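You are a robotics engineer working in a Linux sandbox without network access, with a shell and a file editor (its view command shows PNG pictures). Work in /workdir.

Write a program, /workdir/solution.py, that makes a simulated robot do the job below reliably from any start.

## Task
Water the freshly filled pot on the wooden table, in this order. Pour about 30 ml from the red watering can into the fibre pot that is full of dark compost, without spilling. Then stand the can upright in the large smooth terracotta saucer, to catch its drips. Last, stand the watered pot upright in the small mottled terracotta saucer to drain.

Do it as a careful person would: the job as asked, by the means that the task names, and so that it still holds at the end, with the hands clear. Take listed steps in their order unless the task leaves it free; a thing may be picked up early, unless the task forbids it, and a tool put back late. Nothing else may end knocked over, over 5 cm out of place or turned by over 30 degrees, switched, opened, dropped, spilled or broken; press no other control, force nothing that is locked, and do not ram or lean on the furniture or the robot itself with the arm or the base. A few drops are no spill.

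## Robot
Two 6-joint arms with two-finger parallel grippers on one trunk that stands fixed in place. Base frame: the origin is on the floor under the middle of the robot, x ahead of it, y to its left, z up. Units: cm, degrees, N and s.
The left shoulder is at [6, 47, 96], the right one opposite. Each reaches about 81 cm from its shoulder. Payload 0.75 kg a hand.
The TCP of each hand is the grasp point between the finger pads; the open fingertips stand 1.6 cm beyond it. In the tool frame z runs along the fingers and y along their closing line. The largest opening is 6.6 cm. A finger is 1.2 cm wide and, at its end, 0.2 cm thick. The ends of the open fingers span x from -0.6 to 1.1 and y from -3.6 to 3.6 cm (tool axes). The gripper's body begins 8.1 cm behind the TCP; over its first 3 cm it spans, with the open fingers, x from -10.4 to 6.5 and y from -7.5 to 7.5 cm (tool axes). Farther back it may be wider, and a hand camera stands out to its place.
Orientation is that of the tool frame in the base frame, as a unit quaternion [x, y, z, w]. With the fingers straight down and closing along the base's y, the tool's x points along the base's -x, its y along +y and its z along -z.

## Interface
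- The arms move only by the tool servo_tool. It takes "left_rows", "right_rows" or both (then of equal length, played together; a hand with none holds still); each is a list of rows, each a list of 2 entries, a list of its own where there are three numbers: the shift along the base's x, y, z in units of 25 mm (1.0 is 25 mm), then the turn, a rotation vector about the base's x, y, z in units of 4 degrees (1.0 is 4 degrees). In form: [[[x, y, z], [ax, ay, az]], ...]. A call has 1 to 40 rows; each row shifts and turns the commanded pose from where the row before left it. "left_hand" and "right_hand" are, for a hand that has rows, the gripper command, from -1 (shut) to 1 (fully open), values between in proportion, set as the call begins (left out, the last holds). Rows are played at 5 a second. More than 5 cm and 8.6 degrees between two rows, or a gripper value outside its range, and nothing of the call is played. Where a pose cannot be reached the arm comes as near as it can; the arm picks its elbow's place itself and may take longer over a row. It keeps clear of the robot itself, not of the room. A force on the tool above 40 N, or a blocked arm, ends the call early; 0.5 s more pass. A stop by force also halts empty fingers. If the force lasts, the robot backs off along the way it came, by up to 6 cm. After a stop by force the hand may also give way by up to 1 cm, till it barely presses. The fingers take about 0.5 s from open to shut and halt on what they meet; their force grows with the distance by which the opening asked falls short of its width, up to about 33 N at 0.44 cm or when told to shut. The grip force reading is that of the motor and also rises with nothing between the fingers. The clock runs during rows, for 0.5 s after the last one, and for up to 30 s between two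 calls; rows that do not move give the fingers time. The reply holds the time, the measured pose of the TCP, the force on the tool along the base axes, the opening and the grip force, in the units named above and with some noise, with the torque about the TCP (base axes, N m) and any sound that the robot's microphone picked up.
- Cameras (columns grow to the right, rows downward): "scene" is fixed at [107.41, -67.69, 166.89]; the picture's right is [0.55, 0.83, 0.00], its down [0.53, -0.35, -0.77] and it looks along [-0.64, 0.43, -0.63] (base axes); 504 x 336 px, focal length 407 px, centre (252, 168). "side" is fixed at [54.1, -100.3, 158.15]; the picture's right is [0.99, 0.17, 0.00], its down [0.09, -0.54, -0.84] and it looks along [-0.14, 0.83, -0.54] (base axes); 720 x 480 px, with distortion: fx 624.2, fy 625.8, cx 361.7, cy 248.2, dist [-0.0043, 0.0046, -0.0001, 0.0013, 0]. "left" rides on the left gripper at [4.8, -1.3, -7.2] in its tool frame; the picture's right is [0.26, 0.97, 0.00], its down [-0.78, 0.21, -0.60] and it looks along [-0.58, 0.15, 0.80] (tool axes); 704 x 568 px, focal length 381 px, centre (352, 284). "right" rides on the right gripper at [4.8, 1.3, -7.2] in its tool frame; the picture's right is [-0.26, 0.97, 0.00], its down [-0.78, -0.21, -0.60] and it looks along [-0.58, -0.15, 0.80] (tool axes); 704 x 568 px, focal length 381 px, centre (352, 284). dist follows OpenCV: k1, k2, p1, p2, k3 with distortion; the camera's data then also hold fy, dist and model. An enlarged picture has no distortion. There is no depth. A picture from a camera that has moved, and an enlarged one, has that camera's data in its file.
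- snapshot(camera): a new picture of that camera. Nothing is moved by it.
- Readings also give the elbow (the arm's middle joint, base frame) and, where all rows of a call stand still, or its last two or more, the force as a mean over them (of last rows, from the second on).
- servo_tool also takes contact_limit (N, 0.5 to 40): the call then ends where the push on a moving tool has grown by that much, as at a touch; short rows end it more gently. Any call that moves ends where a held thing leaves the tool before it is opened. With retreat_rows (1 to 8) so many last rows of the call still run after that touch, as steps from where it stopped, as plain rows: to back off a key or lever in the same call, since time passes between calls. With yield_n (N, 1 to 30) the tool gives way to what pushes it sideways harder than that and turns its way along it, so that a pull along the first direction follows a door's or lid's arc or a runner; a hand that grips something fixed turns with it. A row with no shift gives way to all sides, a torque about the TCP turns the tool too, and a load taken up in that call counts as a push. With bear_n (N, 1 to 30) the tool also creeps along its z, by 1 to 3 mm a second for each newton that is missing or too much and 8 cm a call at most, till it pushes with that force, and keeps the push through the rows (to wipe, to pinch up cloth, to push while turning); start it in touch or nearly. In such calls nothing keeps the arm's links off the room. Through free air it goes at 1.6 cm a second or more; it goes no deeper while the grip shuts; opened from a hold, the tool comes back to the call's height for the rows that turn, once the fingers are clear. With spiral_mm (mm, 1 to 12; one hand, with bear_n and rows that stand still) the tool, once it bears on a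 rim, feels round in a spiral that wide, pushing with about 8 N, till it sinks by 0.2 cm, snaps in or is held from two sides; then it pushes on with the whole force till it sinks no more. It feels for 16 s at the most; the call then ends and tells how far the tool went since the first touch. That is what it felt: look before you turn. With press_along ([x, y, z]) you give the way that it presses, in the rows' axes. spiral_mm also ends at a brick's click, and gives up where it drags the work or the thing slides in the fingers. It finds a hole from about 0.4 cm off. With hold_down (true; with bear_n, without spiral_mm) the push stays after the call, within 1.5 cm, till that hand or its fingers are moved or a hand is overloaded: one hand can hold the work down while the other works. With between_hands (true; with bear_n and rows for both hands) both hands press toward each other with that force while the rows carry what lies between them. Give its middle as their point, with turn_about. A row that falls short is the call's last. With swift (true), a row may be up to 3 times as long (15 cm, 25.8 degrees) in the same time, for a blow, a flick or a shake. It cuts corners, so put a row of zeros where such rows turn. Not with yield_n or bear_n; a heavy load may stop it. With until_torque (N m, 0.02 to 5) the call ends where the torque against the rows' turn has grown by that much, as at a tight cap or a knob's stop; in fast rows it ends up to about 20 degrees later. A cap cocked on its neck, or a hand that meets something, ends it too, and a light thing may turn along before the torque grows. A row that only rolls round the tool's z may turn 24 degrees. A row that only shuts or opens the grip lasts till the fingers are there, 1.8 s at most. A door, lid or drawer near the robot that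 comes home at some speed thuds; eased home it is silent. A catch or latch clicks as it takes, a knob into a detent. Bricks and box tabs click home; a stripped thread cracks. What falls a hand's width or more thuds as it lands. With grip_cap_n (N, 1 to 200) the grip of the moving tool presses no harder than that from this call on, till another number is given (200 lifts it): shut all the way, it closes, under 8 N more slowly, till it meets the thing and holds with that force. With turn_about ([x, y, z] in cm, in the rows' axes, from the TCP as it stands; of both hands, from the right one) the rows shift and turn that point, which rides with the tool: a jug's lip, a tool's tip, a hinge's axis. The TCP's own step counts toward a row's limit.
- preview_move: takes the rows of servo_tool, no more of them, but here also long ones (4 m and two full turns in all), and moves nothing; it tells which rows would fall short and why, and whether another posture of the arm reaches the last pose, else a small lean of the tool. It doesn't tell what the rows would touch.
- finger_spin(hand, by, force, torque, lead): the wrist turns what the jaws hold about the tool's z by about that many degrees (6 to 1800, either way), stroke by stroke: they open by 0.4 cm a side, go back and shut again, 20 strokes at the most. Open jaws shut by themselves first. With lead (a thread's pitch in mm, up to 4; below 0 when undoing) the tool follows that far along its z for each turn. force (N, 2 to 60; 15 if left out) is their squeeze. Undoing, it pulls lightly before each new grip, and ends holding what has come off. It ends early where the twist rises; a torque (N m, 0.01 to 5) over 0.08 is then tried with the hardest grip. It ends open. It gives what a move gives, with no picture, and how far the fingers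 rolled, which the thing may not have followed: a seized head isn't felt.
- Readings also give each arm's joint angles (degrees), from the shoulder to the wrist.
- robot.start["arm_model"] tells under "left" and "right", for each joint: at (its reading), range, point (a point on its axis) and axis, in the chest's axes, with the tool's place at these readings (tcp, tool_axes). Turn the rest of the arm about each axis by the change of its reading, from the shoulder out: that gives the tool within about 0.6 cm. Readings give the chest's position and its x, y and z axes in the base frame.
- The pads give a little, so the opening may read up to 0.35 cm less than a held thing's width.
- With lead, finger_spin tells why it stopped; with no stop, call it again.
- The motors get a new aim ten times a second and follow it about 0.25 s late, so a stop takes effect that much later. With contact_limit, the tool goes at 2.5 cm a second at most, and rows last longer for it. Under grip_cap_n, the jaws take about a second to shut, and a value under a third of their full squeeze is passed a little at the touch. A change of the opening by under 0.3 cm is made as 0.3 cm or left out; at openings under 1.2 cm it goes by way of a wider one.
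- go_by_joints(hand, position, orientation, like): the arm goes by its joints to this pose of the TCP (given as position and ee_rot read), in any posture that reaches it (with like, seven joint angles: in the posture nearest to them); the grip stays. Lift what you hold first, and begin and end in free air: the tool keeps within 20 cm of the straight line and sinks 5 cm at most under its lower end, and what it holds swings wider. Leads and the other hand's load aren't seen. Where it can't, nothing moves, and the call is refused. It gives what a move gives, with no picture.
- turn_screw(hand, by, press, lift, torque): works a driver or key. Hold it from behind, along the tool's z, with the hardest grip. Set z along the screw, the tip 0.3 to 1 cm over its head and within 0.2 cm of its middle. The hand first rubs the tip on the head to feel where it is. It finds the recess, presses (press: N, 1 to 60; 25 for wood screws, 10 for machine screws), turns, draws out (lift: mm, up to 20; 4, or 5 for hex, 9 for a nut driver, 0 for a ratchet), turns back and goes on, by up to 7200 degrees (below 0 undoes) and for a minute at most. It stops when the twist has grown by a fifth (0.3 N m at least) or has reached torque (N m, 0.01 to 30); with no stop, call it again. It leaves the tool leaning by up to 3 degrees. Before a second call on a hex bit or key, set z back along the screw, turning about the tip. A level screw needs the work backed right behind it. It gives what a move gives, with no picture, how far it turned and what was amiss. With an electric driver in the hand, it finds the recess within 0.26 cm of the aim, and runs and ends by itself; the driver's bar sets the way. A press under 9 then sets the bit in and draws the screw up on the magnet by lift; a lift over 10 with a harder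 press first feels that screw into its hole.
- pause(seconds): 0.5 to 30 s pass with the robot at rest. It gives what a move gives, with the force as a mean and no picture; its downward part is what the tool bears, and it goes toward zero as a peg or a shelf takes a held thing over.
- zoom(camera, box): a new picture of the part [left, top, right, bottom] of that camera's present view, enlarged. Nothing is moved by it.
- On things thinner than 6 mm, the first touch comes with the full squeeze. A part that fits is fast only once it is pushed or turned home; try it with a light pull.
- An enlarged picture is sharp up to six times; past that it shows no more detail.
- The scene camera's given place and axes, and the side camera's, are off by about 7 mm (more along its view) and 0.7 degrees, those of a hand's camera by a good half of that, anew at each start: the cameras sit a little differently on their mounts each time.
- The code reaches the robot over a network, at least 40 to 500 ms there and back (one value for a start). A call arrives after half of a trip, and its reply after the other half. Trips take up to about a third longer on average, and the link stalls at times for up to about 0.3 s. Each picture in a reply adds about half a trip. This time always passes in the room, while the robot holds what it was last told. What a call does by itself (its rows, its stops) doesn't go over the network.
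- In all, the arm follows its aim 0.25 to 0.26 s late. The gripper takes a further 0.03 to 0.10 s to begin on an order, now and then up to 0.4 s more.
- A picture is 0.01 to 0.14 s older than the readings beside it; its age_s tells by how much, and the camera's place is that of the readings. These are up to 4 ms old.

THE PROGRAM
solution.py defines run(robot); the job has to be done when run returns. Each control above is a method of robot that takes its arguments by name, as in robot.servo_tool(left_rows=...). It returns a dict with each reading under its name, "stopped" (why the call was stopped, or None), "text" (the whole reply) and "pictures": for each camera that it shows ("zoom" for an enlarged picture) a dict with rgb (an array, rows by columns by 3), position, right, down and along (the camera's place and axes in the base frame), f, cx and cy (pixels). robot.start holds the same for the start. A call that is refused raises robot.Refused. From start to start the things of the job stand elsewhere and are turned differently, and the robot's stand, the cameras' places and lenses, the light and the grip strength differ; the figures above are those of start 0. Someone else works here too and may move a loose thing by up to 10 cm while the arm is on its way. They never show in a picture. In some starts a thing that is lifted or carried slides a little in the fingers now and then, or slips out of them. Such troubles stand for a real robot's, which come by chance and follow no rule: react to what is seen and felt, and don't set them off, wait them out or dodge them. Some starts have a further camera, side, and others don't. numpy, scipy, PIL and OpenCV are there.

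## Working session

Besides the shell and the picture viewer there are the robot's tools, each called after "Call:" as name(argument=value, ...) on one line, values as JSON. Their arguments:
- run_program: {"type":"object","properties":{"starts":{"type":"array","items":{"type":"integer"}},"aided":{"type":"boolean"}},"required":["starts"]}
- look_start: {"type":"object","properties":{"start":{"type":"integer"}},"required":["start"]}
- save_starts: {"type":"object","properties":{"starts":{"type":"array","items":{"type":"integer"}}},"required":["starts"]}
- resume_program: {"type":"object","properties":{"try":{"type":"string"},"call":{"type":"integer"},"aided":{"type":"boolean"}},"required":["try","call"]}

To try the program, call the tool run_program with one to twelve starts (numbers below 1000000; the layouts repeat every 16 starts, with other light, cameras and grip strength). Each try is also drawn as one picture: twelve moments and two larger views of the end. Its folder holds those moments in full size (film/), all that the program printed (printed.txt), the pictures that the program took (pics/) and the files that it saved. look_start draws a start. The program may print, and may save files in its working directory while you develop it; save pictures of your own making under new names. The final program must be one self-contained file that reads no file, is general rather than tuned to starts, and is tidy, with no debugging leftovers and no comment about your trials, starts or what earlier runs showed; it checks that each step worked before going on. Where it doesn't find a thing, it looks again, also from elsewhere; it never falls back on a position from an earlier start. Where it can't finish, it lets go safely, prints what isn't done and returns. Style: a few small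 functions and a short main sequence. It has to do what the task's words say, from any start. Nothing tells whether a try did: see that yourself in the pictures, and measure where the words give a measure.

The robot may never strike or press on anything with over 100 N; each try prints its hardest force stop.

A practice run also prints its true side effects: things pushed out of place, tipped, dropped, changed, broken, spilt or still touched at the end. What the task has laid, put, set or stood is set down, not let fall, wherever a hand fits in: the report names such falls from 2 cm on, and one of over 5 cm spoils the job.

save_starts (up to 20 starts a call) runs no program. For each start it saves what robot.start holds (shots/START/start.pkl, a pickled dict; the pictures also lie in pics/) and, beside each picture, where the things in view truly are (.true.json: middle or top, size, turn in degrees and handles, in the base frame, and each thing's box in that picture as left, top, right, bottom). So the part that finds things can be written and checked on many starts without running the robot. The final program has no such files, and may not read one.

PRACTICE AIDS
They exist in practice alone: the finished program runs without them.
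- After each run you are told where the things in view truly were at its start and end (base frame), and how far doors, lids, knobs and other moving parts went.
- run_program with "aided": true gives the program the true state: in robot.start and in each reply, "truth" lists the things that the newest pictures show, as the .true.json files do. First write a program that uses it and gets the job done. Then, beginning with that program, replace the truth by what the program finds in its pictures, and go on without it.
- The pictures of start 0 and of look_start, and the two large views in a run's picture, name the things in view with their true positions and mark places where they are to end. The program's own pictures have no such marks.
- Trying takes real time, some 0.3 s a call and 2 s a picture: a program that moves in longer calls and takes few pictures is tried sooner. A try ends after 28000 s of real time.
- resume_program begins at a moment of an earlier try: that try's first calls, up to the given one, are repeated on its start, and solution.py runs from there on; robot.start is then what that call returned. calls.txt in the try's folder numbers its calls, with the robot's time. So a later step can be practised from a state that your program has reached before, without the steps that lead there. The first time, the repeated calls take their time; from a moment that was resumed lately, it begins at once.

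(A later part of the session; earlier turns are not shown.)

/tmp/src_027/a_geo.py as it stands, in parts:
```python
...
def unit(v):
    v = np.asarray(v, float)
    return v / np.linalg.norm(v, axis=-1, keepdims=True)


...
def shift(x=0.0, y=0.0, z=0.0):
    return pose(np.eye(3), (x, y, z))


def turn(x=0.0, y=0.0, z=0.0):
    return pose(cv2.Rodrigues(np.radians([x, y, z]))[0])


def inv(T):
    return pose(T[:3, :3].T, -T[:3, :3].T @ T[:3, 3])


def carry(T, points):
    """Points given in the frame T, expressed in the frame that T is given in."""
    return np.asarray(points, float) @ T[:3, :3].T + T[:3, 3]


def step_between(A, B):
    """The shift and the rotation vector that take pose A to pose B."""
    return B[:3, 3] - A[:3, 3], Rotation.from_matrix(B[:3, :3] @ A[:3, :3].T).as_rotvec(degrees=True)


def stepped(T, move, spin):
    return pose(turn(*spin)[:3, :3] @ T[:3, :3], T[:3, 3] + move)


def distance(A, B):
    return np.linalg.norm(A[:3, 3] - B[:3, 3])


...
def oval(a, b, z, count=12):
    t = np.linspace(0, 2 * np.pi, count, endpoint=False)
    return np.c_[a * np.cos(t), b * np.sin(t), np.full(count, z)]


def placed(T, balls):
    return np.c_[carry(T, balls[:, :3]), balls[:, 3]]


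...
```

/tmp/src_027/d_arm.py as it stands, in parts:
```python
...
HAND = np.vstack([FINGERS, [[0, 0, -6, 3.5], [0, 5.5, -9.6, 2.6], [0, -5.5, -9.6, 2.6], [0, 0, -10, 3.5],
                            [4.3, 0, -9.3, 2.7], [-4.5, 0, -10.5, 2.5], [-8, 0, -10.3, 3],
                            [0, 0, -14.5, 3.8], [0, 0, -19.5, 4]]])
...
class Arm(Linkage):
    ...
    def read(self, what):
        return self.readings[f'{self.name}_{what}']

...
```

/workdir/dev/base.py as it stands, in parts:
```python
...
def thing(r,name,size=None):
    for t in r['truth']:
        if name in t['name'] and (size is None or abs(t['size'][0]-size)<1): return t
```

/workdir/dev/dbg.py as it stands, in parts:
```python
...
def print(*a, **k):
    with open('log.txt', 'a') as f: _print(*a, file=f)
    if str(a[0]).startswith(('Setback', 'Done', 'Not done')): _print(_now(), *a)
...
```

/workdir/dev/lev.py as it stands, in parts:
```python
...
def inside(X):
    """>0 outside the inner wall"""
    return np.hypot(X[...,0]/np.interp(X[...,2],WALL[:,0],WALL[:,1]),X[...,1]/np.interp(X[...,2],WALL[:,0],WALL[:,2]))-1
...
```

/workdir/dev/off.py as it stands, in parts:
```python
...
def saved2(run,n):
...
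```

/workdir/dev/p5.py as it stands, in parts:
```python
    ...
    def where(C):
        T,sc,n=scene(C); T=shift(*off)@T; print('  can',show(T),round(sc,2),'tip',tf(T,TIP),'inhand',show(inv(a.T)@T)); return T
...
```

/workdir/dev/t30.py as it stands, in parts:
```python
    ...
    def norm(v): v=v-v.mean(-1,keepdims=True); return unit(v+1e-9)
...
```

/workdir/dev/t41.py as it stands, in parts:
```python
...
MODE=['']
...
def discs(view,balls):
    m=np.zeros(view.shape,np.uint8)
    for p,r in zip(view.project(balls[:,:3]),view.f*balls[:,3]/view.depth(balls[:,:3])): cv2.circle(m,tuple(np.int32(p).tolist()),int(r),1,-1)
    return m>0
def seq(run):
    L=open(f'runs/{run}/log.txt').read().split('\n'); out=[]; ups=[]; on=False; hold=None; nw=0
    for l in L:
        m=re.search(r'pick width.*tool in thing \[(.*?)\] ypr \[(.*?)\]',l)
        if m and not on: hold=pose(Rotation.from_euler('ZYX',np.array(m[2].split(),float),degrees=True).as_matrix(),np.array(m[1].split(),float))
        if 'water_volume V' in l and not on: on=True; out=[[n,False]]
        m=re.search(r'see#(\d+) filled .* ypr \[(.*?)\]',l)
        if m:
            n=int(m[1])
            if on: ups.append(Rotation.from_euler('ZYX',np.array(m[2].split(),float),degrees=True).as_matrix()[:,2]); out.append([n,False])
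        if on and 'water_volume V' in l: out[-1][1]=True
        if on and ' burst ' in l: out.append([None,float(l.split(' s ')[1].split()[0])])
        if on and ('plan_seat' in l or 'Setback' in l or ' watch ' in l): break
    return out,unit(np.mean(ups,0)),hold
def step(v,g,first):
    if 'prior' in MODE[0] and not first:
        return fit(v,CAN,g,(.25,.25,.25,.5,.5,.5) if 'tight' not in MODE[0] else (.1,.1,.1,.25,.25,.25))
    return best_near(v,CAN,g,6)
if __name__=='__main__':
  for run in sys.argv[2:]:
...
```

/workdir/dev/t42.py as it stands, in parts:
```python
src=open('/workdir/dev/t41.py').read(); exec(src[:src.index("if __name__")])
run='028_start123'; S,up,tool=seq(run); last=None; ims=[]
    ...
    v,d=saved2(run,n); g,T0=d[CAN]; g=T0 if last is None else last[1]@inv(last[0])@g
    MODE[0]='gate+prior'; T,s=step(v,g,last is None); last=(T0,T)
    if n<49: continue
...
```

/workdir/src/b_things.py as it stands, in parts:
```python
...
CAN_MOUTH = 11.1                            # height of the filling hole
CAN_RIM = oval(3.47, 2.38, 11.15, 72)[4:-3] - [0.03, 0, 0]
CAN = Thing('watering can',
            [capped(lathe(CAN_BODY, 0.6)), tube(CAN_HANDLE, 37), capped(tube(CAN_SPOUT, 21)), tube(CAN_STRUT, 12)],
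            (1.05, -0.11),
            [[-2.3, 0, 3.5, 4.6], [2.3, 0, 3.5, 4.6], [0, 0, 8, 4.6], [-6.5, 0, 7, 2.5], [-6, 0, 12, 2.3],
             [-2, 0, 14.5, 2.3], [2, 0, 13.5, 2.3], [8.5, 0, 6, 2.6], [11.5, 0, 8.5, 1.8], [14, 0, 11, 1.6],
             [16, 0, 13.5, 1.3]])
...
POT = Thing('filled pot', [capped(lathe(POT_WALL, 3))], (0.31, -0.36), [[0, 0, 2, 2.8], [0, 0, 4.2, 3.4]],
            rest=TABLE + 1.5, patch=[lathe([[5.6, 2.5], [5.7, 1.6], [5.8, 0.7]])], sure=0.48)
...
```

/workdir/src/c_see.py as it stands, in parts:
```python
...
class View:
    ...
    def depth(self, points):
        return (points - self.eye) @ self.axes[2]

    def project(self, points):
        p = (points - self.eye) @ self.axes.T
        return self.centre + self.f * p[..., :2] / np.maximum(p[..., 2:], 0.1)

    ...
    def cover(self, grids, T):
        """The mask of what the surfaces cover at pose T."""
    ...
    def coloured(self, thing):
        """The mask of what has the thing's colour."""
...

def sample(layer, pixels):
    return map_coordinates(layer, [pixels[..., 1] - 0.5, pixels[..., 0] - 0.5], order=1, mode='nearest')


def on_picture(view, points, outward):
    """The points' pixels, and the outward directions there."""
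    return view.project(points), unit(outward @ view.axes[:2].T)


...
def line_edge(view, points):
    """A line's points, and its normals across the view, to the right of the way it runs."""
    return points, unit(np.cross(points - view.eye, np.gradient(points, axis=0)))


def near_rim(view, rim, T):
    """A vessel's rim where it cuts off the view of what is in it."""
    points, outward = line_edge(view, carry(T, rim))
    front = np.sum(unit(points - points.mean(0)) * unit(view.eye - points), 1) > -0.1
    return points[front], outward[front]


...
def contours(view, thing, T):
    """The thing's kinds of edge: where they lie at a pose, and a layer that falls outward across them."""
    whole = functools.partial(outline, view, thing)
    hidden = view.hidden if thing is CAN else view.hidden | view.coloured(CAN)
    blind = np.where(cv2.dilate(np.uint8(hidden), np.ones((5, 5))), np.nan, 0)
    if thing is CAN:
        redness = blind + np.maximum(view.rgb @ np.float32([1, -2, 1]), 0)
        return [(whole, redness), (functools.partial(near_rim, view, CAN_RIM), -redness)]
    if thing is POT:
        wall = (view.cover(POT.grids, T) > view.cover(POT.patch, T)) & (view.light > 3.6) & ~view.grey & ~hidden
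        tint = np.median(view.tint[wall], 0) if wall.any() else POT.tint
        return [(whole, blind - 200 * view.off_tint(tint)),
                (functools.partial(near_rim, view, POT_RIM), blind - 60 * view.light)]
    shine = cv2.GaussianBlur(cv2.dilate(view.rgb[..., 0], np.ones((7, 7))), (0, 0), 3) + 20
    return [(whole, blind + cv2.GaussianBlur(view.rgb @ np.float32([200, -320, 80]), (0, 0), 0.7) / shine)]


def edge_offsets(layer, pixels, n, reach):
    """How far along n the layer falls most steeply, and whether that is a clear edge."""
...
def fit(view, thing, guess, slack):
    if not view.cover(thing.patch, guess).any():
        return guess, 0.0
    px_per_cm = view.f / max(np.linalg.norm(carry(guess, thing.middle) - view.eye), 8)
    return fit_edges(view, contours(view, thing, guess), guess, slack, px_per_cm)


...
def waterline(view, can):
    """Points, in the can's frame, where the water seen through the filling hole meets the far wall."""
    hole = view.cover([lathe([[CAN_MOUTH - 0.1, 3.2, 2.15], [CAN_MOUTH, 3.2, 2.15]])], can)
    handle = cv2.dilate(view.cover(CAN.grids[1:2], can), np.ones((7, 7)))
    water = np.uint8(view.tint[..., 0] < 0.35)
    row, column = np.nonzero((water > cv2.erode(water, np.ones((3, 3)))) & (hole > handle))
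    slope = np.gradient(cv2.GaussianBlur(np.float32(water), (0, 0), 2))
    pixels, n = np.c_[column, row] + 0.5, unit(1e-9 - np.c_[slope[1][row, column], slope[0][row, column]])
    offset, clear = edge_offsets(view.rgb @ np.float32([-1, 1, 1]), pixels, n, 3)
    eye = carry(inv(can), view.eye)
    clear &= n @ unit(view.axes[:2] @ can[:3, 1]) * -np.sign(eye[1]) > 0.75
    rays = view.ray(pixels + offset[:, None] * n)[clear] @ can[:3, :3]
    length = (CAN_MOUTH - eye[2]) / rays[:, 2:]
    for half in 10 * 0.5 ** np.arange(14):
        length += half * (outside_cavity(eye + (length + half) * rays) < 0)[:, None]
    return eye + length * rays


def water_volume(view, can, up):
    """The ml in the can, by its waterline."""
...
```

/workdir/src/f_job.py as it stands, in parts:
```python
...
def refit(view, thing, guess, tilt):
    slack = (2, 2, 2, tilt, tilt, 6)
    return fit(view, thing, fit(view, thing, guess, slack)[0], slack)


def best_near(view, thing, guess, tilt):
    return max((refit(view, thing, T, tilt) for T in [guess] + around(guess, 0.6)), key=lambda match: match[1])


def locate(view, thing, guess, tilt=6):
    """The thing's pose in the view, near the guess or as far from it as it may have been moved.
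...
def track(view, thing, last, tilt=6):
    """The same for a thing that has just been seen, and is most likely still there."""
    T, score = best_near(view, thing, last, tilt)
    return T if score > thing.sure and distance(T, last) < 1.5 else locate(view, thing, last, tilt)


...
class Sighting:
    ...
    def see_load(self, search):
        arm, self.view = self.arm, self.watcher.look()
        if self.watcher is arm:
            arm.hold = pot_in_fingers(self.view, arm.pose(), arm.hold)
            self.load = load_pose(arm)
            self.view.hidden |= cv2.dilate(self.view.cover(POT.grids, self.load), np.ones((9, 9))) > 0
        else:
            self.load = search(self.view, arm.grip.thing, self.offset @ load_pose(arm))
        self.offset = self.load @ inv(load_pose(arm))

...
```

View /workdir/my/a.png

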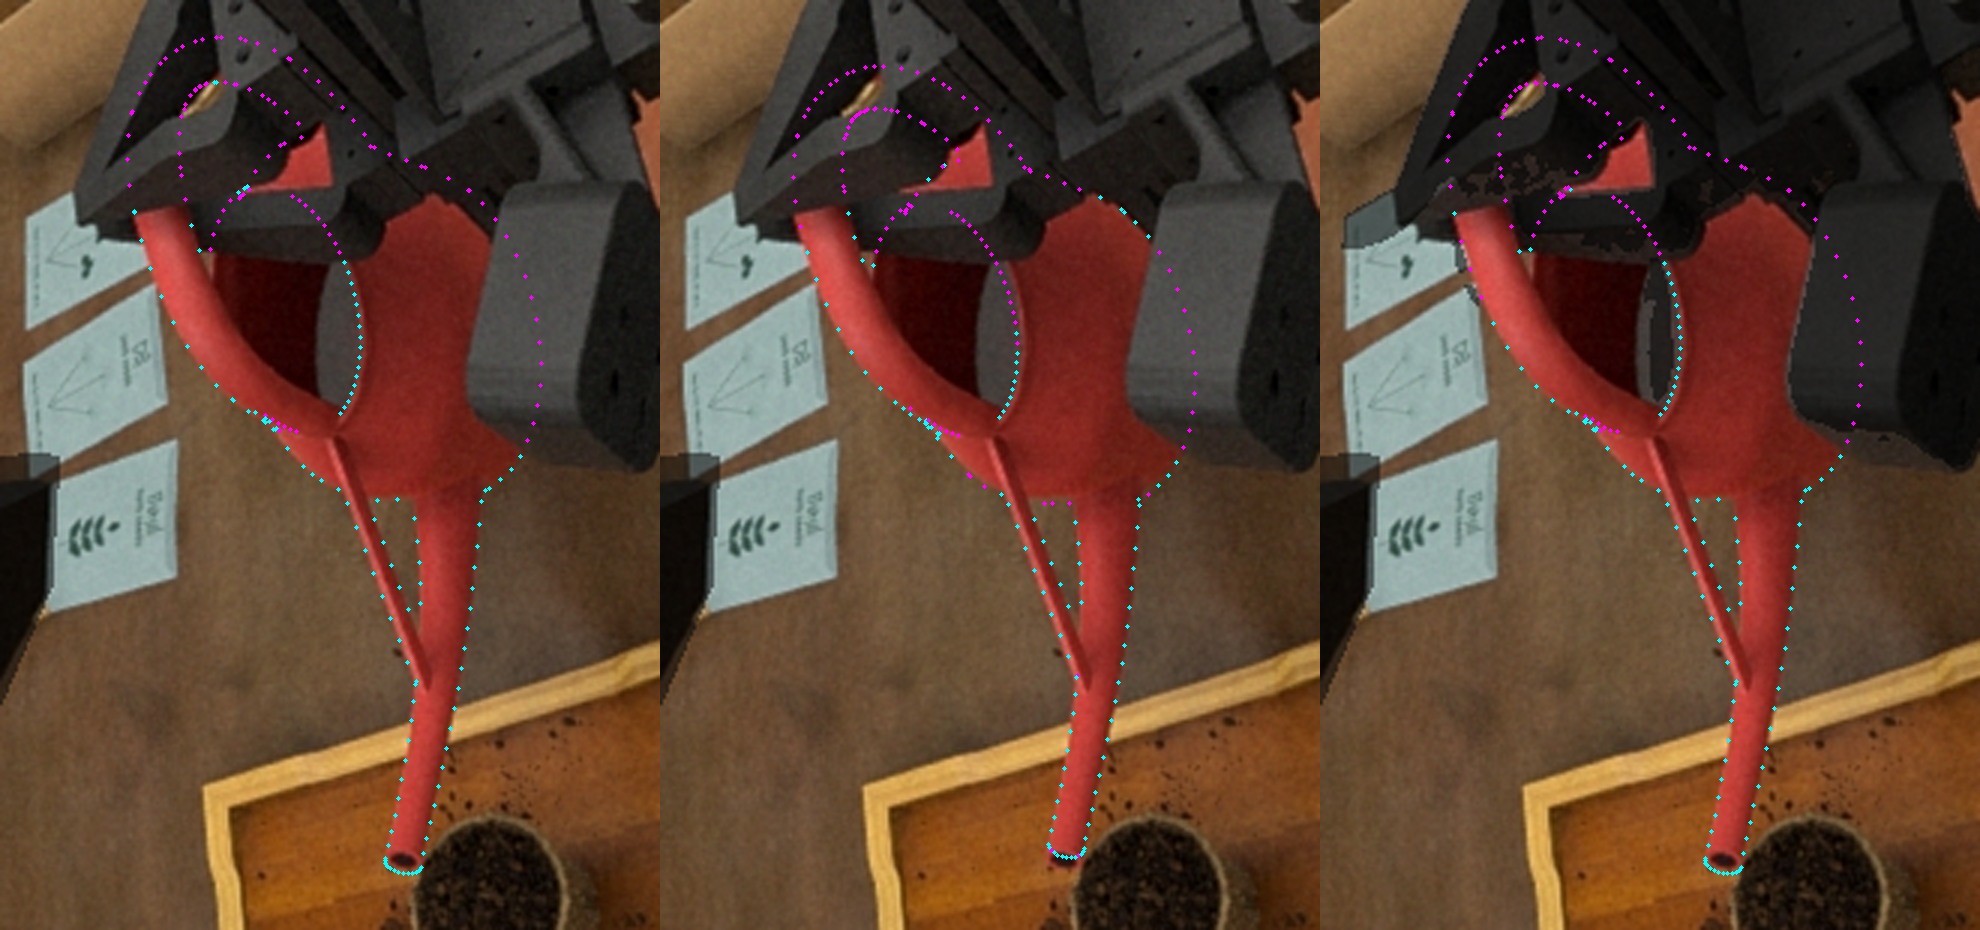

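```bash
cd /workdir && cat > dev/t43.py <<'E'
src=open('/workdir/dev/t41.py').read(); exec(src[:src.index("if __name__")])
END=shift(16.5,0,14.12)@turn(y=36)
def bore(view,T):
    E=T@END
    p,o=line_edge(view,carry(E,oval(.43,.43,0,24)))
    k=np.full(24,unit(view.eye-E[:3,3])@E[:3,2]>0.2)
    return p[k],o[k]
def thin(view,where,T):
    p,o=where(T); i=np.unique(view.project(p)//5,axis=0,return_index=True)[1]; return p[i],o[i]
_c=contours
def contours(view,thing,T):
    k=_c(view,thing,T)
    if 'close' in MODE[0]:
        red=np.nan_to_num(k[0][1]).astype(np.float32); k[0]=(k[0][0],k[0][1]*0+cv2.morphologyEx(red,cv2.MORPH_CLOSE,cv2.getStructuringElement(cv2.MORPH_ELLIPSE,(9,9))))
    if 'bore' in MODE[0]: k.append((functools.partial(bore,view),k[1][1]))
    if 'thin' in MODE[0]: k[0]=(functools.partial(thin,view,k[0][0]),k[0][1])
    return k
if __name__=='__main__':
  for run in sys.argv[2:]:
    S,up,tool=seq(run); last=None; R=[]; print(run)
    for n,vol in S:
        if n is None: continue
        v,d=saved2(run,n); g,T0=d[CAN]; g=T0 if last is None else last[1]@inv(last[0])@g
        MODE[0]='gate+prior'; T,s=step(v,g,last is None); last=(T0,T); R.append((v,T,v.hidden.copy()))
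    R=R[::-2][:8]
    for MODE[0] in sys.argv[1].split(','):
        rng=np.random.default_rng(0); D=[]; B=[]; SC=[]; LIP=[]
        for v,T,h in R:
            v.hidden=h.copy()
            if 'mask' in MODE[0]:
                b=placed(T@tool,HAND); b=b[v.depth(b[:,:3])<v.depth(carry(T,CAN.middle))]; b[:,3]+=1
                v.hidden|=discs(v,b)&v.grey
            F=[refit(v,CAN,stepped(T,rng.normal(0,.5,3),rng.normal(0,1.5,3)),6) for _ in range(8)]
            d=[distance(t,T) for t,s in F]; D+=d; j=np.argmax([s for t,s in F]); B.append(d[j]); SC.append(F[j][1])
        D=np.array(D); print('  %-28s false %.2f  median %.2f  best: %s sc %.2f'%(MODE[0],np.mean(D>.5),np.median(D),np.round(B,1),np.mean(SC)),flush=True)
E
M=gate,gate+close,gate+bore,gate+thin,gate+mask+freerim,gate+thin+bore,gate+mask+freerim+thin,gate+mask+freerim+bore,gate+mask+freerim+thin+bore
python3 dev/t43.py $M 028_start123 028_start121 028_start129 > /tmp/a.txt & python3 dev/t43.py $M 028_start139 027_start105 028_start112  > /tmp/b.txt; wait; cat /tmp/a.txt /tmp/b.txt
```

```text
028_start123
  gate                         false 0.67  median 1.26  best: [1.8 0.1 0.  0.1 0.  1.4 0.1 0.1] sc 0.82
  gate+close                   false 0.69  median 1.32  best: [1.8 0.1 0.1 0.1 0.1 0.1 0.  0.1] sc 0.78
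  gate+bore                    false 0.09  median 0.04  best: [0.  0.  0.  0.  0.  0.1 0.1 0. ] sc 0.77
  gate+thin                    false 0.69  median 0.99  best: [0.4 0.1 0.1 0.3 0.4 0.3 0.1 0.2] sc 0.83
  gate+mask+freerim            false 0.58  median 1.17  best: [0.3 0.  0.  0.  0.  0.  1.4 1.5] sc 0.91
  gate+thin+bore               false 0.03  median 0.11  best: [0.  0.  0.1 0.1 0.1 0.2 0.1 0.1] sc 0.79
  gate+mask+freerim+thin       false 0.17  median 0.14  best: [0.  0.1 0.1 0.1 0.1 0.2 0.2 0.1] sc 0.92
  gate+mask+freerim+bore       false 0.02  median 0.03  best: [0.  0.  0.  0.  0.1 0.1 0.1 0.1] sc 0.84
  gate+mask+freerim+thin+bore  false 0.05  median 0.07  best: [0.  0.  0.1 0.1 0.1 0.1 0.1 0.1] sc 0.84
028_start121
  gate                         false 0.02  median 0.01  best: [0. 0. 0. 0. 0. 0. 0. 0.] sc 0.83
  gate+close                   false 0.02  median 0.01  best: [0. 0. 0. 0. 0. 0. 0. 0.] sc 0.79
  gate+bore                    false 0.02  median 0.03  best: [0. 0. 0. 0. 0. 0. 0. 0.] sc 0.78
  gate+thin                    false 0.03  median 0.02  best: [0. 0. 0. 0. 0. 0. 0. 0.] sc 0.84
  gate+mask+freerim            false 0.02  median 0.03  best: [0. 0. 0. 0. 0. 0. 0. 0.] sc 0.86
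  gate+thin+bore               false 0.03  median 0.06  best: [0.1 0.  0.1 0.1 0.  0.  0.1 0. ] sc 0.77
  gate+mask+freerim+thin       false 0.03  median 0.03  best: [0.  0.  0.  0.  0.  0.  0.  0.1] sc 0.87
  gate+mask+freerim+bore       false 0.03  median 0.02  best: [0. 0. 0. 0. 0. 0. 0. 0.] sc 0.80
  gate+mask+freerim+thin+bore  false 0.03  median 0.04  best: [0.  0.  0.1 0.1 0.  0.  0.  0. ] sc 0.80
028_start129
  gate                         false 0.00  median 0.00  best: [0. 0. 0. 0. 0. 0. 0. 0.] sc 0.97
  gate+close                   false 0.00  median 0.01  best: [0. 0. 0. 0. 0. 0. 0. 0.] sc 0.95
  gate+bore                    false 0.00  median 0.01  best: [0. 0. 0. 0. 0. 0. 0. 0.] sc 0.91
  gate+thin                    false 0.00  median 0.01  best: [0. 0. 0. 0. 0. 0. 0. 0.] sc 0.98
  gate+mask+freerim            false 0.00  median 0.01  best: [0. 0. 0. 0. 0. 0. 0. 0.] sc 0.98
  gate+thin+bore               false 0.00  median 0.01  best: [0. 0. 0. 0. 0. 0. 0. 0.] sc 0.91
  gate+mask+freerim+thin       false 0.00  median 0.01  best: [0. 0. 0. 0. 0. 0. 0. 0.] sc 0.99
  gate+mask+freerim+bore       false 0.00  median 0.01  best: [0. 0. 0. 0. 0. 0. 0. 0.] sc 0.92
  gate+mask+freerim+thin+bore  false 0.00  median 0.02  best: [0. 0. 0. 0. 0. 0. 0. 0.] sc 0.91
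028_start139
  gate                         false 0.05  median 0.01  best: [0. 0. 0. 0. 0. 0. 0. 0.] sc 0.90
  gate+close                   false 0.03  median 0.03  best: [0.  0.  0.  0.  0.  0.  0.1 0. ] sc 0.87
  gate+bore                    false 0.02  median 0.04  best: [0. 0. 0. 0. 0. 0. 0. 0.] sc 0.83
  gate+thin                    false 0.08  median 0.03  best: [0. 0. 0. 0. 0. 0. 0. 0.] sc 0.89
  gate+mask+freerim            false 0.02  median 0.03  best: [0.1 0.1 0.1 0.1 0.  0.  0.  0. ] sc 0.92
  gate+thin+bore               false 0.03  median 0.07  best: [0.1 0.1 0.1 0.1 0.  0.  0.  0.1] sc 0.81
  gate+mask+freerim+thin       false 0.08  median 0.07  best: [0.2 0.  0.  0.1 0.1 0.1 0.  0.1] sc 0.91
  gate+mask+freerim+bore       false 0.02  median 0.08  best: [0.1 0.1 0.1 0.1 0.  0.1 0.  0.1] sc 0.84
  gate+mask+freerim+thin+bore  false 0.03  median 0.14  best: [0.3 0.2 0.1 0.2 0.1 0.1 0.  0.1] sc 0.85
027_start105
  gate                         false 0.05  median 0.01  best: [0. 0. 0. 0. 0. 0. 0. 0.] sc 0.82
  gate+close                   false 0.05  median 0.01  best: [0. 0. 0. 0. 0. 0. 0. 0.] sc 0.77
  gate+bore                    false 0.03  median 0.01  best: [0. 0. 0. 0. 0. 0. 0. 0.] sc 0.77
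  gate+thin                    false 0.03  median 0.03  best: [0.  0.  0.  0.  0.  0.1 0.  0. ] sc 0.82
  gate+mask+freerim            false 0.03  median 0.02  best: [0. 0. 0. 0. 0. 0. 0. 0.] sc 0.87
  gate+thin+bore               false 0.03  median 0.03  best: [0.  0.  0.  0.  0.  0.1 0.  0. ] sc 0.76
  gate+mask+freerim+thin       false 0.03  median 0.04  best: [0.  0.1 0.  0.  0.  0.1 0.  0. ] sc 0.87
  gate+mask+freerim+bore       false 0.03  median 0.02  best: [0. 0. 0. 0. 0. 0. 0. 0.] sc 0.80
  gate+mask+freerim+thin+bore  false 0.03  median 0.03  best: [0.  0.  0.  0.  0.  0.1 0.  0. ] sc 0.79
028_start112
  gate                         false 0.05  median 0.01  best: [0. 0. 0. 0. 0. 0. 0. 0.] sc 0.90
  gate+close                   false 0.03  median 0.02  best: [0. 0. 0. 0. 0. 0. 0. 0.] sc 0.85
  gate+bore                    false 0.03  median 0.01  best: [0. 0. 0. 0. 0. 0. 0. 0.] sc 0.82
  gate+thin                    false 0.03  median 0.03  best: [0.  0.1 0.  0.  0.  0.  0.  0. ] sc 0.90
  gate+mask+freerim            false 0.03  median 0.05  best: [0.1 0.1 0.1 0.  0.  0.  0.  0. ] sc 0.93
  gate+thin+bore               false 0.03  median 0.05  best: [0.  0.1 0.1 0.1 0.  0.  0.  0. ] sc 0.81
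  gate+mask+freerim+thin       false 0.03  median 0.07  best: [0.1 0.1 0.  0.1 0.  0.1 0.  0.1] sc 0.93
  gate+mask+freerim+bore       false 0.03  median 0.04  best: [0.1 0.1 0.  0.  0.  0.  0.  0.1] sc 0.83
  gate+mask+freerim+thin+bore  false 0.05  median 0.05  best: [0.1 0.1 0.  0.  0.  0.1 0.  0.1] sc 0.83
```

```bash
cd /workdir && python3 - <<'E'
def sub(f,a,b):
    s=open(f).read(); assert s.count(a)==1,(f,a,s.count(a)); open(f,'w').write(s.replace(a,b))
sub('src/b_things.py',"CAN_RIM = oval(3.47, 2.38, 11.15, 72)[4:-3] - [0.03, 0, 0]\n",
"""CAN_RIMS = [oval(3.47, 2.38, 11.15, 72)[4:-3] - [0.03, 0, 0],       # of the filling hole and of the spout
            carry(shift(16.5, 0, 14.12) @ turn(y=36), oval(0.43, 0.43, 0, 28))]
""")
sub('src/c_see.py','''    """A vessel's rim where it cuts off the view of what is in it."""
    points, outward = line_edge(view, carry(T, rim))
    front = np.sum(unit(points - points.mean(0)) * unit(view.eye - points), 1) > -0.1
''','''    """The rim of an opening where it cuts off the view of what is inside."""
    points, outward = line_edge(view, carry(T, rim))
    spokes, to_eye = unit(points - points.mean(0)), unit(view.eye - points)
    front = (np.sum(spokes * to_eye, 1) > -0.1) & (to_eye @ unit(np.cross(spokes[0], spokes[1])) > 0.2)
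''')
sub('src/c_see.py','''        redness = blind + np.maximum(view.rgb @ np.float32([1, -2, 1]), 0)
        return [(whole, redness), (functools.partial(near_rim, view, CAN_RIM), -redness)]
''','''        redness, nearby = view.rgb @ np.float32([1, -2, 1]), grown(view.coloured(CAN), 7)
        redness = blind + np.where(nearby, redness, np.maximum(redness, 0))
        return [(whole, redness)] + [(functools.partial(near_rim, view, rim), -redness) for rim in CAN_RIMS]
''')
sub('src/c_see.py',"np.where(cv2.dilate(np.uint8(hidden), np.ones((5, 5))), np.nan, 0)","np.where(grown(hidden, 5), np.nan, 0)")
sub('src/c_see.py','''def sample(layer, pixels):''','''def grown(mask, size):
    return cv2.dilate(np.uint8(mask), np.ones((size, size))) > 0


def sample(layer, pixels):''')
sub('src/c_see.py',"handle = cv2.dilate(view.cover(CAN.grids[1:2], can), np.ones((7, 7)))","handle = grown(view.cover(CAN.grids[1:2], can), 7)")
sub('src/f_job.py',"cv2.dilate(self.view.cover(POT.grids, self.load), np.ones((9, 9))) > 0","grown(self.view.cover(POT.grids, self.load), 9)")
sub('src/f_job.py','''    T, score = best_near(view, thing, last, tilt)
    return T if score > thing.sure and distance(T, last) < 1.5 else locate(view, thing, last, tilt)
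''','''    still, moved = fit(view, thing, last, (0.25, 0.25, 0.25, 0.5, 0.5, 0.5)), best_near(view, thing, last, tilt)
    T, score = still if still[1] > moved[1] - 0.05 else moved
    return T if score > thing.sure and distance(T, last) < 1.5 else locate(view, thing, last, tilt)
''')
E
cat > dev/t44.py <<'E'
# replay pour sequences with the present track()
src=open('/workdir/dev/t41.py').read(); exec(src[:src.index("MODE=")]); exec(src[src.index("def seq("):src.index("def step(")])
for run in sys.argv[1:]:
    S,up,tool=seq(run); last=None; groups=[[]]; sc=[]; off=[]; sl=[]; t0=time.time()
    for n,vol in S:
        if n is None: groups.append([]); continue
        v,d=saved2(run,n); g,T0=d[CAN]; g=g if last is None else last[1]@inv(last[0])@g
        T=(locate if last is None else track)(v,CAN,g); sc.append(fit(v,CAN,T,(.01,)*6)[1])
        if last is not None: off.append(distance(T,g))
        if vol and last is not None:
            groups[-1].append(water_volume(v,T,up)); X=waterline(v,T); h=X@(up@T[:3,:3]); k=abs(h-np.median(h))<.25; sl.append(np.degrees(np.polyfit(X[k,0],h[k],1)[0]))
        last=(T0,T)
    groups=[g for g in groups if g]; f=-np.diff([np.median(g) for g in groups])
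    print('%-13s sc %.2f/%.2f off %.2f/%.2f slope %4.1f~%.1f sd %.1f'%(run,np.mean(sc),min(sc),np.mean(off),max(off),np.mean(sl),np.std(sl),np.sqrt(np.mean([np.var(g) for g in groups]))),'V0 %.0f'%np.median(groups[0]),f.round(1),'sum %.0f'%f.sum(),flush=True)
E
python3 dev/t44.py 028_start{123,121,139,129,105,137} 027_start{105,121,120,122,124} > /tmp/a.txt & python3 dev/t44.py 028_start{130,144,143,112,153,128} 027_start{112,125,126,127,123} > /tmp/b.txt; wait; cat /tmp/a.txt /tmp/b.txt
```

```text
028_start123  sc 0.82/0.77 off 0.06/0.24 slope  0.2~0.4 sd 0.8 V0 258 [ 2.2  7.5 17.6 13.5 13.1] sum 54
028_start121  sc 0.84/0.81 off 0.06/0.20 slope  0.2~0.3 sd 0.9 V0 258 [0.2 4.4 6.7 6.6 7.5 5.3] sum 31
028_start139  sc 0.88/0.87 off 0.07/0.28 slope  0.3~0.3 sd 0.4 V0 254 [5.1 5.5 4.9 2.4 5.1 7.9] sum 31
028_start129  sc 0.96/0.88 off 0.06/0.21 slope  0.4~0.1 sd 0.3 V0 260 [4.9 7.5 8.9 6.9 1.2] sum 29
028_start105  sc 0.92/0.90 off 0.08/0.21 slope  1.2~0.4 sd 0.6 V0 263 [-0.7  6.7  8.6 10.9  3.8] sum 29
028_start137  sc 0.87/0.85 off 0.08/0.38 slope  0.3~0.4 sd 0.7 V0 256 [-0.5  5.4 12.2 11.   3.2] sum 31
027_start105  sc 0.81/0.78 off 0.04/0.15 slope  0.6~0.3 sd 0.7 V0 253 [-1.4  1.6 -0.8  0.5  2.2  5.1  6.6  6.3 10.1  2.8] sum 33
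027_start121  sc 0.83/0.80 off 0.09/0.33 slope  0.6~0.3 sd 0.8 V0 255 [-0.6 -0.1  3.5 -3.  -0.8 10.1  0.8  5.1] sum 15
027_start120  sc 0.94/0.91 off 0.04/0.10 slope  0.0~0.3 sd 0.4 V0 269 [-0.1  4.4  5.7  1.2 13.   6.1] sum 30
027_start122  sc 0.95/0.93 off 0.06/0.17 slope  0.2~0.1 sd 0.2 V0 259 [-1.5  2.2  6.7 11.2 10.8] sum 29
027_start124  sc 0.94/0.92 off 0.04/0.19 slope  1.1~0.1 sd 0.3 V0 260 [ 0.2  3.5  0.8 10.2  7.5 10.5] sum 33
028_start130  sc 0.89/0.86 off 0.07/0.22 slope  0.0~0.3 sd 0.6 V0 263 [0.  5.5 9.8 7.8 9.9] sum 33
028_start144  sc 0.89/0.86 off 0.08/0.34 slope  0.0~0.1 sd 0.3 V0 256 [ 1.4 11.  11.7  3.8] sum 28
028_start143  sc 0.92/0.89 off 0.08/0.24 slope  1.0~0.2 sd 1.1 V0 254 [-0.5  4.6 10.5 11.7  1.1] sum 27
028_start112  sc 0.88/0.85 off 0.09/0.33 slope  0.5~0.3 sd 0.7 V0 258 [ 2.8  5.5  9.1 13.1] sum 31
028_start153  sc 0.94/0.91 off 0.09/0.31 slope  0.5~0.2 sd 0.4 V0 263 [1.1 6.  9.3 7.6 6.8] sum 31
028_start128  sc 0.91/0.89 off 0.06/0.19 slope  0.4~0.2 sd 0.7 V0 256 [3.  7.4 5.6 8.8 5.6] sum 30
027_start112  sc 0.87/0.84 off 0.06/0.23 slope  0.4~0.3 sd 0.9 V0 259 [-0.6] sum -1
027_start125  sc 0.95/0.93 off 0.06/0.20 slope  0.2~0.1 sd 0.1 V0 262 [12.5 12.5  5. ] sum 30
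027_start126  sc 0.97/0.95 off 0.13/0.55 slope  0.1~0.3 sd 0.9 V0 255 [ 0.1  4.1 11.5  7.1  9.9] sum 33
027_start127  sc 0.89/0.87 off 0.06/0.36 slope  0.6~0.2 sd 0.2 V0 253 [10.2 11.7  9.6] sum 32
027_start123  sc 0.86/0.82 off 0.07/0.32 slope  0.1~0.4 sd 0.7 V0 257 [0.9 8.5 8.5 8.2 1.3] sum 27
```

```bash
cd /workdir && cat > dev/t45.py <<'E'
exec(open('/workdir/dev/off.py').read())
import re,os
th={'can':CAN,'pot':POT}[sys.argv[1]]
for r in sorted(sum((glob.glob('runs/'+p) for p in sys.argv[2:]),[])):
    run=os.path.basename(r); seqs=[]; cur=None
    for l in open(r+'/log.txt'):
        if 'plan_grasp' in l: cur=[]; seqs.append(cur)
        if ' pick ' in l: cur=None
        m=re.search(r'see#(\d+) '+th.name[:7],l)
        if m and cur is not None: cur.append(int(m[1]))
    for s in seqs:
        if not s: continue
        T=None; row=''
        for n in s:
            v,d=saved2(run,n); g,T0=d[th]
            try: N=locate(v,th,g) if T is None else track(v,th,T)
            except Setback: row+=' FAIL'; continue
            grip=np.array([-2.9,0,15.8]) if th is CAN else np.array([0,0,3.6])
            row+=' | %.2f'%fit(v,th,N,(.01,)*6)[1]+('' if T is None else ' %.1f %3.1f°'%(np.linalg.norm(carry(N,grip)-carry(T,grip)),np.linalg.norm(step_between(N,T)[1])))+' (%.1f)'%np.linalg.norm(carry(N,grip)-carry(T0,grip)); T=N
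        print(run[:3],run[9:],row,flush=True)
E
python3 dev/t45.py can '028*' '027*' > /tmp/a.txt & python3 dev/t45.py pot '028*' '027*' > /tmp/b.txt; wait; cat /tmp/a.txt; echo; cat /tmp/b.txt
```

```text
027 105  | 0.82 (0.0) | 0.91 0.4 0.8° (0.0) | 0.94 0.3 0.5° (0.1) | 0.95 0.5 1.6° (0.2)
027 112  | 0.88 (0.0) | 0.87 0.2 0.1° (0.1) | 0.91 0.2 0.2° (0.1) | 0.80 0.4 0.2° (0.2)
027 116  | 0.86 (0.1) | 0.89 0.2 0.2° (0.3) | 0.98 0.2 0.3° (0.5) | 0.97 0.5 2.4° (0.0)
027 118  | 0.90 (0.2) | 0.94 0.2 0.4° (0.1) | 1.00 0.1 0.3° (0.3) | 0.89 0.1 0.3° (0.3)
027 120  | 0.92 (0.0) | 0.89 0.1 0.3° (0.0) | 0.93 0.1 0.1° (0.0) | 0.78 0.2 0.2° (0.0)
027 121  | 0.81 (0.0) | 0.94 0.5 2.8° (0.0) | 0.95 0.3 0.2° (0.1) | 0.95 0.5 1.5° (0.1) | 0.91 0.1 0.1° (0.2)
027 122  | 0.92 (0.1) | 0.91 0.2 0.1° (0.2) | 0.96 0.3 0.1° (0.2) | 0.83 0.4 0.2° (0.2)
027 123  | 0.91 (0.0) | 0.90 0.2 0.2° (0.1) | 0.88 0.2 0.1° (0.1) | 0.71 0.2 1.3° (0.1)
027 123  | 0.93 (0.0) | 0.93 0.3 0.2° (0.1) | 0.89 0.2 0.2° (0.0) | 0.77 0.2 0.6° (0.1)
027 124  | 0.88 (0.4) | 0.95 0.1 0.2° (0.3) | 0.96 0.8 1.3° (0.2) | 0.80 0.6 4.7° (0.1)
027 125  | 0.85 (0.3) | 0.95 0.2 0.2° (0.2) | 0.96 0.2 0.2° (0.7) | 0.86 0.5 3.3° (0.0)
027 126  | 0.92 (0.2) | 0.97 0.2 0.4° (0.2) | 1.00 0.1 0.3° (0.5) | 0.93 0.4 3.2° (0.0)
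027 127  | 0.97 (0.0) | 0.95 0.3 0.3° (0.1) | 0.96 0.6 0.4° (0.0) | 0.69 0.3 0.1° (0.1)
028 105  | 0.74 (1.0) | 0.88 0.9 2.3° (0.0) | 0.87 0.6 1.0° (0.7) | 0.86 0.5 1.8° (0.0) | 0.80 0.1 0.1° (0.1)
028 112  | 0.90 (1.2) | 0.84 0.4 0.5° (0.0) | 0.95 0.3 0.2° (0.0) | 0.77 0.3 0.2° (0.1)
028 121  | 0.86 (1.3) | 0.89 1.6 5.3° (0.0) | 0.94 1.1 1.7° (0.7) | 0.89 0.6 0.5° (0.0) | 0.86 0.1 0.2° (0.0)
028 123  | 0.91 (1.7) | 0.85 0.2 0.6° (0.0) | 0.97 0.1 0.9° (0.6) | 0.77 0.3 1.5° (0.0)
028 128  | 0.89 (1.0) | 0.87 0.6 0.6° (0.0) | 0.93 0.4 0.3° (0.8) | 0.69 0.6 1.7° (0.0) | 0.77 0.2 0.1° (0.0)
028 129  | 0.87 (0.0) | 0.90 0.4 0.1° (0.0) | 0.88 0.3 0.2° (0.1) | 0.91 0.5 2.2° (0.1)
028 130  | 0.88 (0.2) | 0.88 0.0 0.1° (1.0) | 0.86 0.3 0.9° (0.0) | 0.85 0.0 0.5° (0.1)
028 137  | 0.86 (0.0) | 0.89 0.4 0.3° (0.8) | 0.92 0.5 0.6° (0.0) | 0.86 0.5 2.0° (0.0) | 0.84 0.1 0.1° (0.1)
028 139  | 0.89 (2.0) | 0.79 0.3 0.4° (0.0) | 0.85 0.1 0.1° (0.7) | 0.74 0.3 1.5° (0.0)
028 143  | 0.97 (0.0) | 0.94 0.3 0.1° (0.0) | 0.97 0.3 0.3° (0.0) | 0.81 0.3 0.1° (0.0)
028 144  | 0.88 (0.8) | 0.89 0.5 0.5° (0.0) | 0.97 0.4 0.2° (0.9) | 0.75 0.5 2.2° (0.0) | 0.76 0.5 3.2° (0.1)
028 144  | 0.84 (0.0) | 0.87 0.3 0.3° (0.0) | 0.94 0.3 0.4° (0.0) | 0.69 0.4 0.3° (0.0)
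028 153  | 0.85 (0.1) | 0.89 0.4 0.2° (0.6) | 0.96 0.7 0.9° (0.0) | 0.78 0.4 2.2° (0.0)

027 105  | 0.74 (0.0) | 0.75 0.3 0.4° (0.2) | 0.82 0.2 0.1° (0.0) | 0.80 0.3 1.2° (0.0)
027 112  | 0.84 (0.0) | 0.71 0.4 0.6° (0.2) | 0.77 0.2 0.3° (0.1) | 0.82 0.3 0.4° (0.1)
027 116  | 0.81 (0.0) | 0.69 0.3 0.2° (0.2) | 0.74 0.3 0.5° (0.1) | 0.83 0.3 3.3° (0.0)
027 118  | 0.68 (0.0) | 0.69 0.5 0.3° (0.1) | 0.78 0.2 0.7° (0.0) | 0.82 0.3 0.3° (0.1)
027 120  | 0.78 (0.0) | 0.66 0.1 0.2° (0.3) | 0.77 0.3 0.5° (0.0) | 0.82 0.4 0.4° (0.1)
027 121  | 0.77 (0.0) | 0.77 0.5 1.5° (0.0) | 0.76 0.3 0.3° (0.1) | 0.77 0.2 0.2° (0.1)
027 122  | 0.73 (0.0) | 0.70 0.4 0.2° (0.6) | 0.67 0.3 1.5° (0.0) | 0.84 0.2 0.1° (0.1)
027 123  | 0.69 (0.0) | 0.74 1.3 1.8° (0.0) | 0.75 0.6 0.1° (0.1) | 0.83 0.3 1.4° (0.0)
027 124  | 0.70 (0.0) | 0.66 0.5 0.1° (0.3) | 0.72 0.3 0.3° (0.1) | 0.75 0.3 0.3° (0.1)
027 125  | 0.75 (0.0) | 0.67 0.8 0.4° (0.4) | 0.69 0.3 0.3° (0.0) | 0.82 0.3 0.8° (0.0)
027 126  | 0.73 (0.0) | 0.69 0.2 0.3° (0.2) | 0.69 0.2 0.4° (0.1) | 0.81 0.3 0.1° (0.0)
027 127  | 0.70 (0.0) | 0.67 0.4 0.2° (0.2) | 0.72 0.2 0.3° (0.0) | 0.78 0.2 0.2° (0.0)
028 105  | 0.74 (0.0) | 0.74 0.3 0.7° (0.2) | 0.83 0.2 0.2° (0.0) | 0.77 0.3 0.4° (0.2)
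028 112  | 0.77 (0.0) | 0.75 0.4 0.3° (0.3) | 0.74 0.3 0.3° (0.2) | 0.80 0.3 0.2° (0.2)
028 121  | 0.76 (0.0) | 0.75 0.3 0.3° (0.2) | 0.81 0.2 0.2° (0.0) | 0.78 0.3 0.3° (0.2)
028 123  | 0.76 (0.0) | 0.66 1.4 1.1° (0.0) | 0.73 0.6 1.6° (0.0) | 0.80 0.4 0.1° (0.0)
028 128  | 0.83 (0.0) | 0.66 0.3 0.2° (0.1) | 0.77 0.3 0.5° (0.1) | 0.79 0.3 0.4° (0.1)
028 129  | 0.72 (0.0) | 0.71 0.4 0.4° (0.2) | 0.79 0.2 0.5° (0.1) | 0.79 0.2 0.3° (0.1)
028 130  | 0.65 (0.0) | 0.68 0.6 0.4° (0.2) | 0.72 0.2 0.1° (0.1) | 0.84 0.3 3.1° (0.0)
028 137  | 0.74 (0.0) | 0.76 0.2 0.3° (0.2) | 0.81 0.2 0.2° (0.0) | 0.78 0.3 1.3° (0.1)
028 139  | 0.68 (0.0) | 0.72 1.3 1.7° (0.0) | 0.65 0.6 0.2° (0.1) | 0.78 0.4 1.1° (0.0)
028 143  | 0.75 (0.0) | 0.71 0.4 0.2° (0.2) | 0.82 0.2 0.5° (0.2) | 0.83 0.3 1.5° (0.0)
028 144  | 0.78 (0.0) | 0.70 0.4 0.3° (0.2) | 0.82 0.4 1.6° (0.0) | 0.84 0.4 0.2° (0.0)
028 153  | 0.78 (0.0) | 0.74 0.3 0.4° (0.3) | 0.76 0.2 0.2° (0.0) | 0.76 0.3 0.3° (0.3)
```

```bash
cd /workdir && cat > dev/t46.py <<'E'
exec(open('/workdir/dev/off.py').read())
ims=[]
for a in sys.argv[1:]:
    run,n=a.split(':'); v,d=saved2(run,int(n))
    im=v.raw[...,::-1].copy()
    for th,(g,T) in d.items():
        T=locate(v,th,T); ppc=v.f/max(np.linalg.norm(carry(T,th.middle)-v.eye),8); tol=max(1.2,.08*ppc)
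        for where,layer in contours(v,th,T):
            X,o=where(T); u,nn=on_picture(v,X,o); dd,ok=edge_offsets(layer,u,nn,max(3,round(.15*ppc)))
            for p,k,c in zip(u,ok&(abs(dd)<tol),ok): cv2.circle(im,tuple(np.clip(p,-9,999).round().astype(int).tolist()),2,(255,255,0) if k else (0,255,255) if c else (255,0,255),-1)
    ims.append(cv2.resize(im,(704,568)))
while len(ims)%2: ims.append(ims[0]*0)
cv2.imwrite('my/a.png',np.vstack([np.hstack(ims[i:i+2]) for i in range(0,len(ims),2)]))
E
python3 dev/t46.py 027_start127:27 028_start128:27 028_start144:36 028_start121:24
```

```text
(no output)
```

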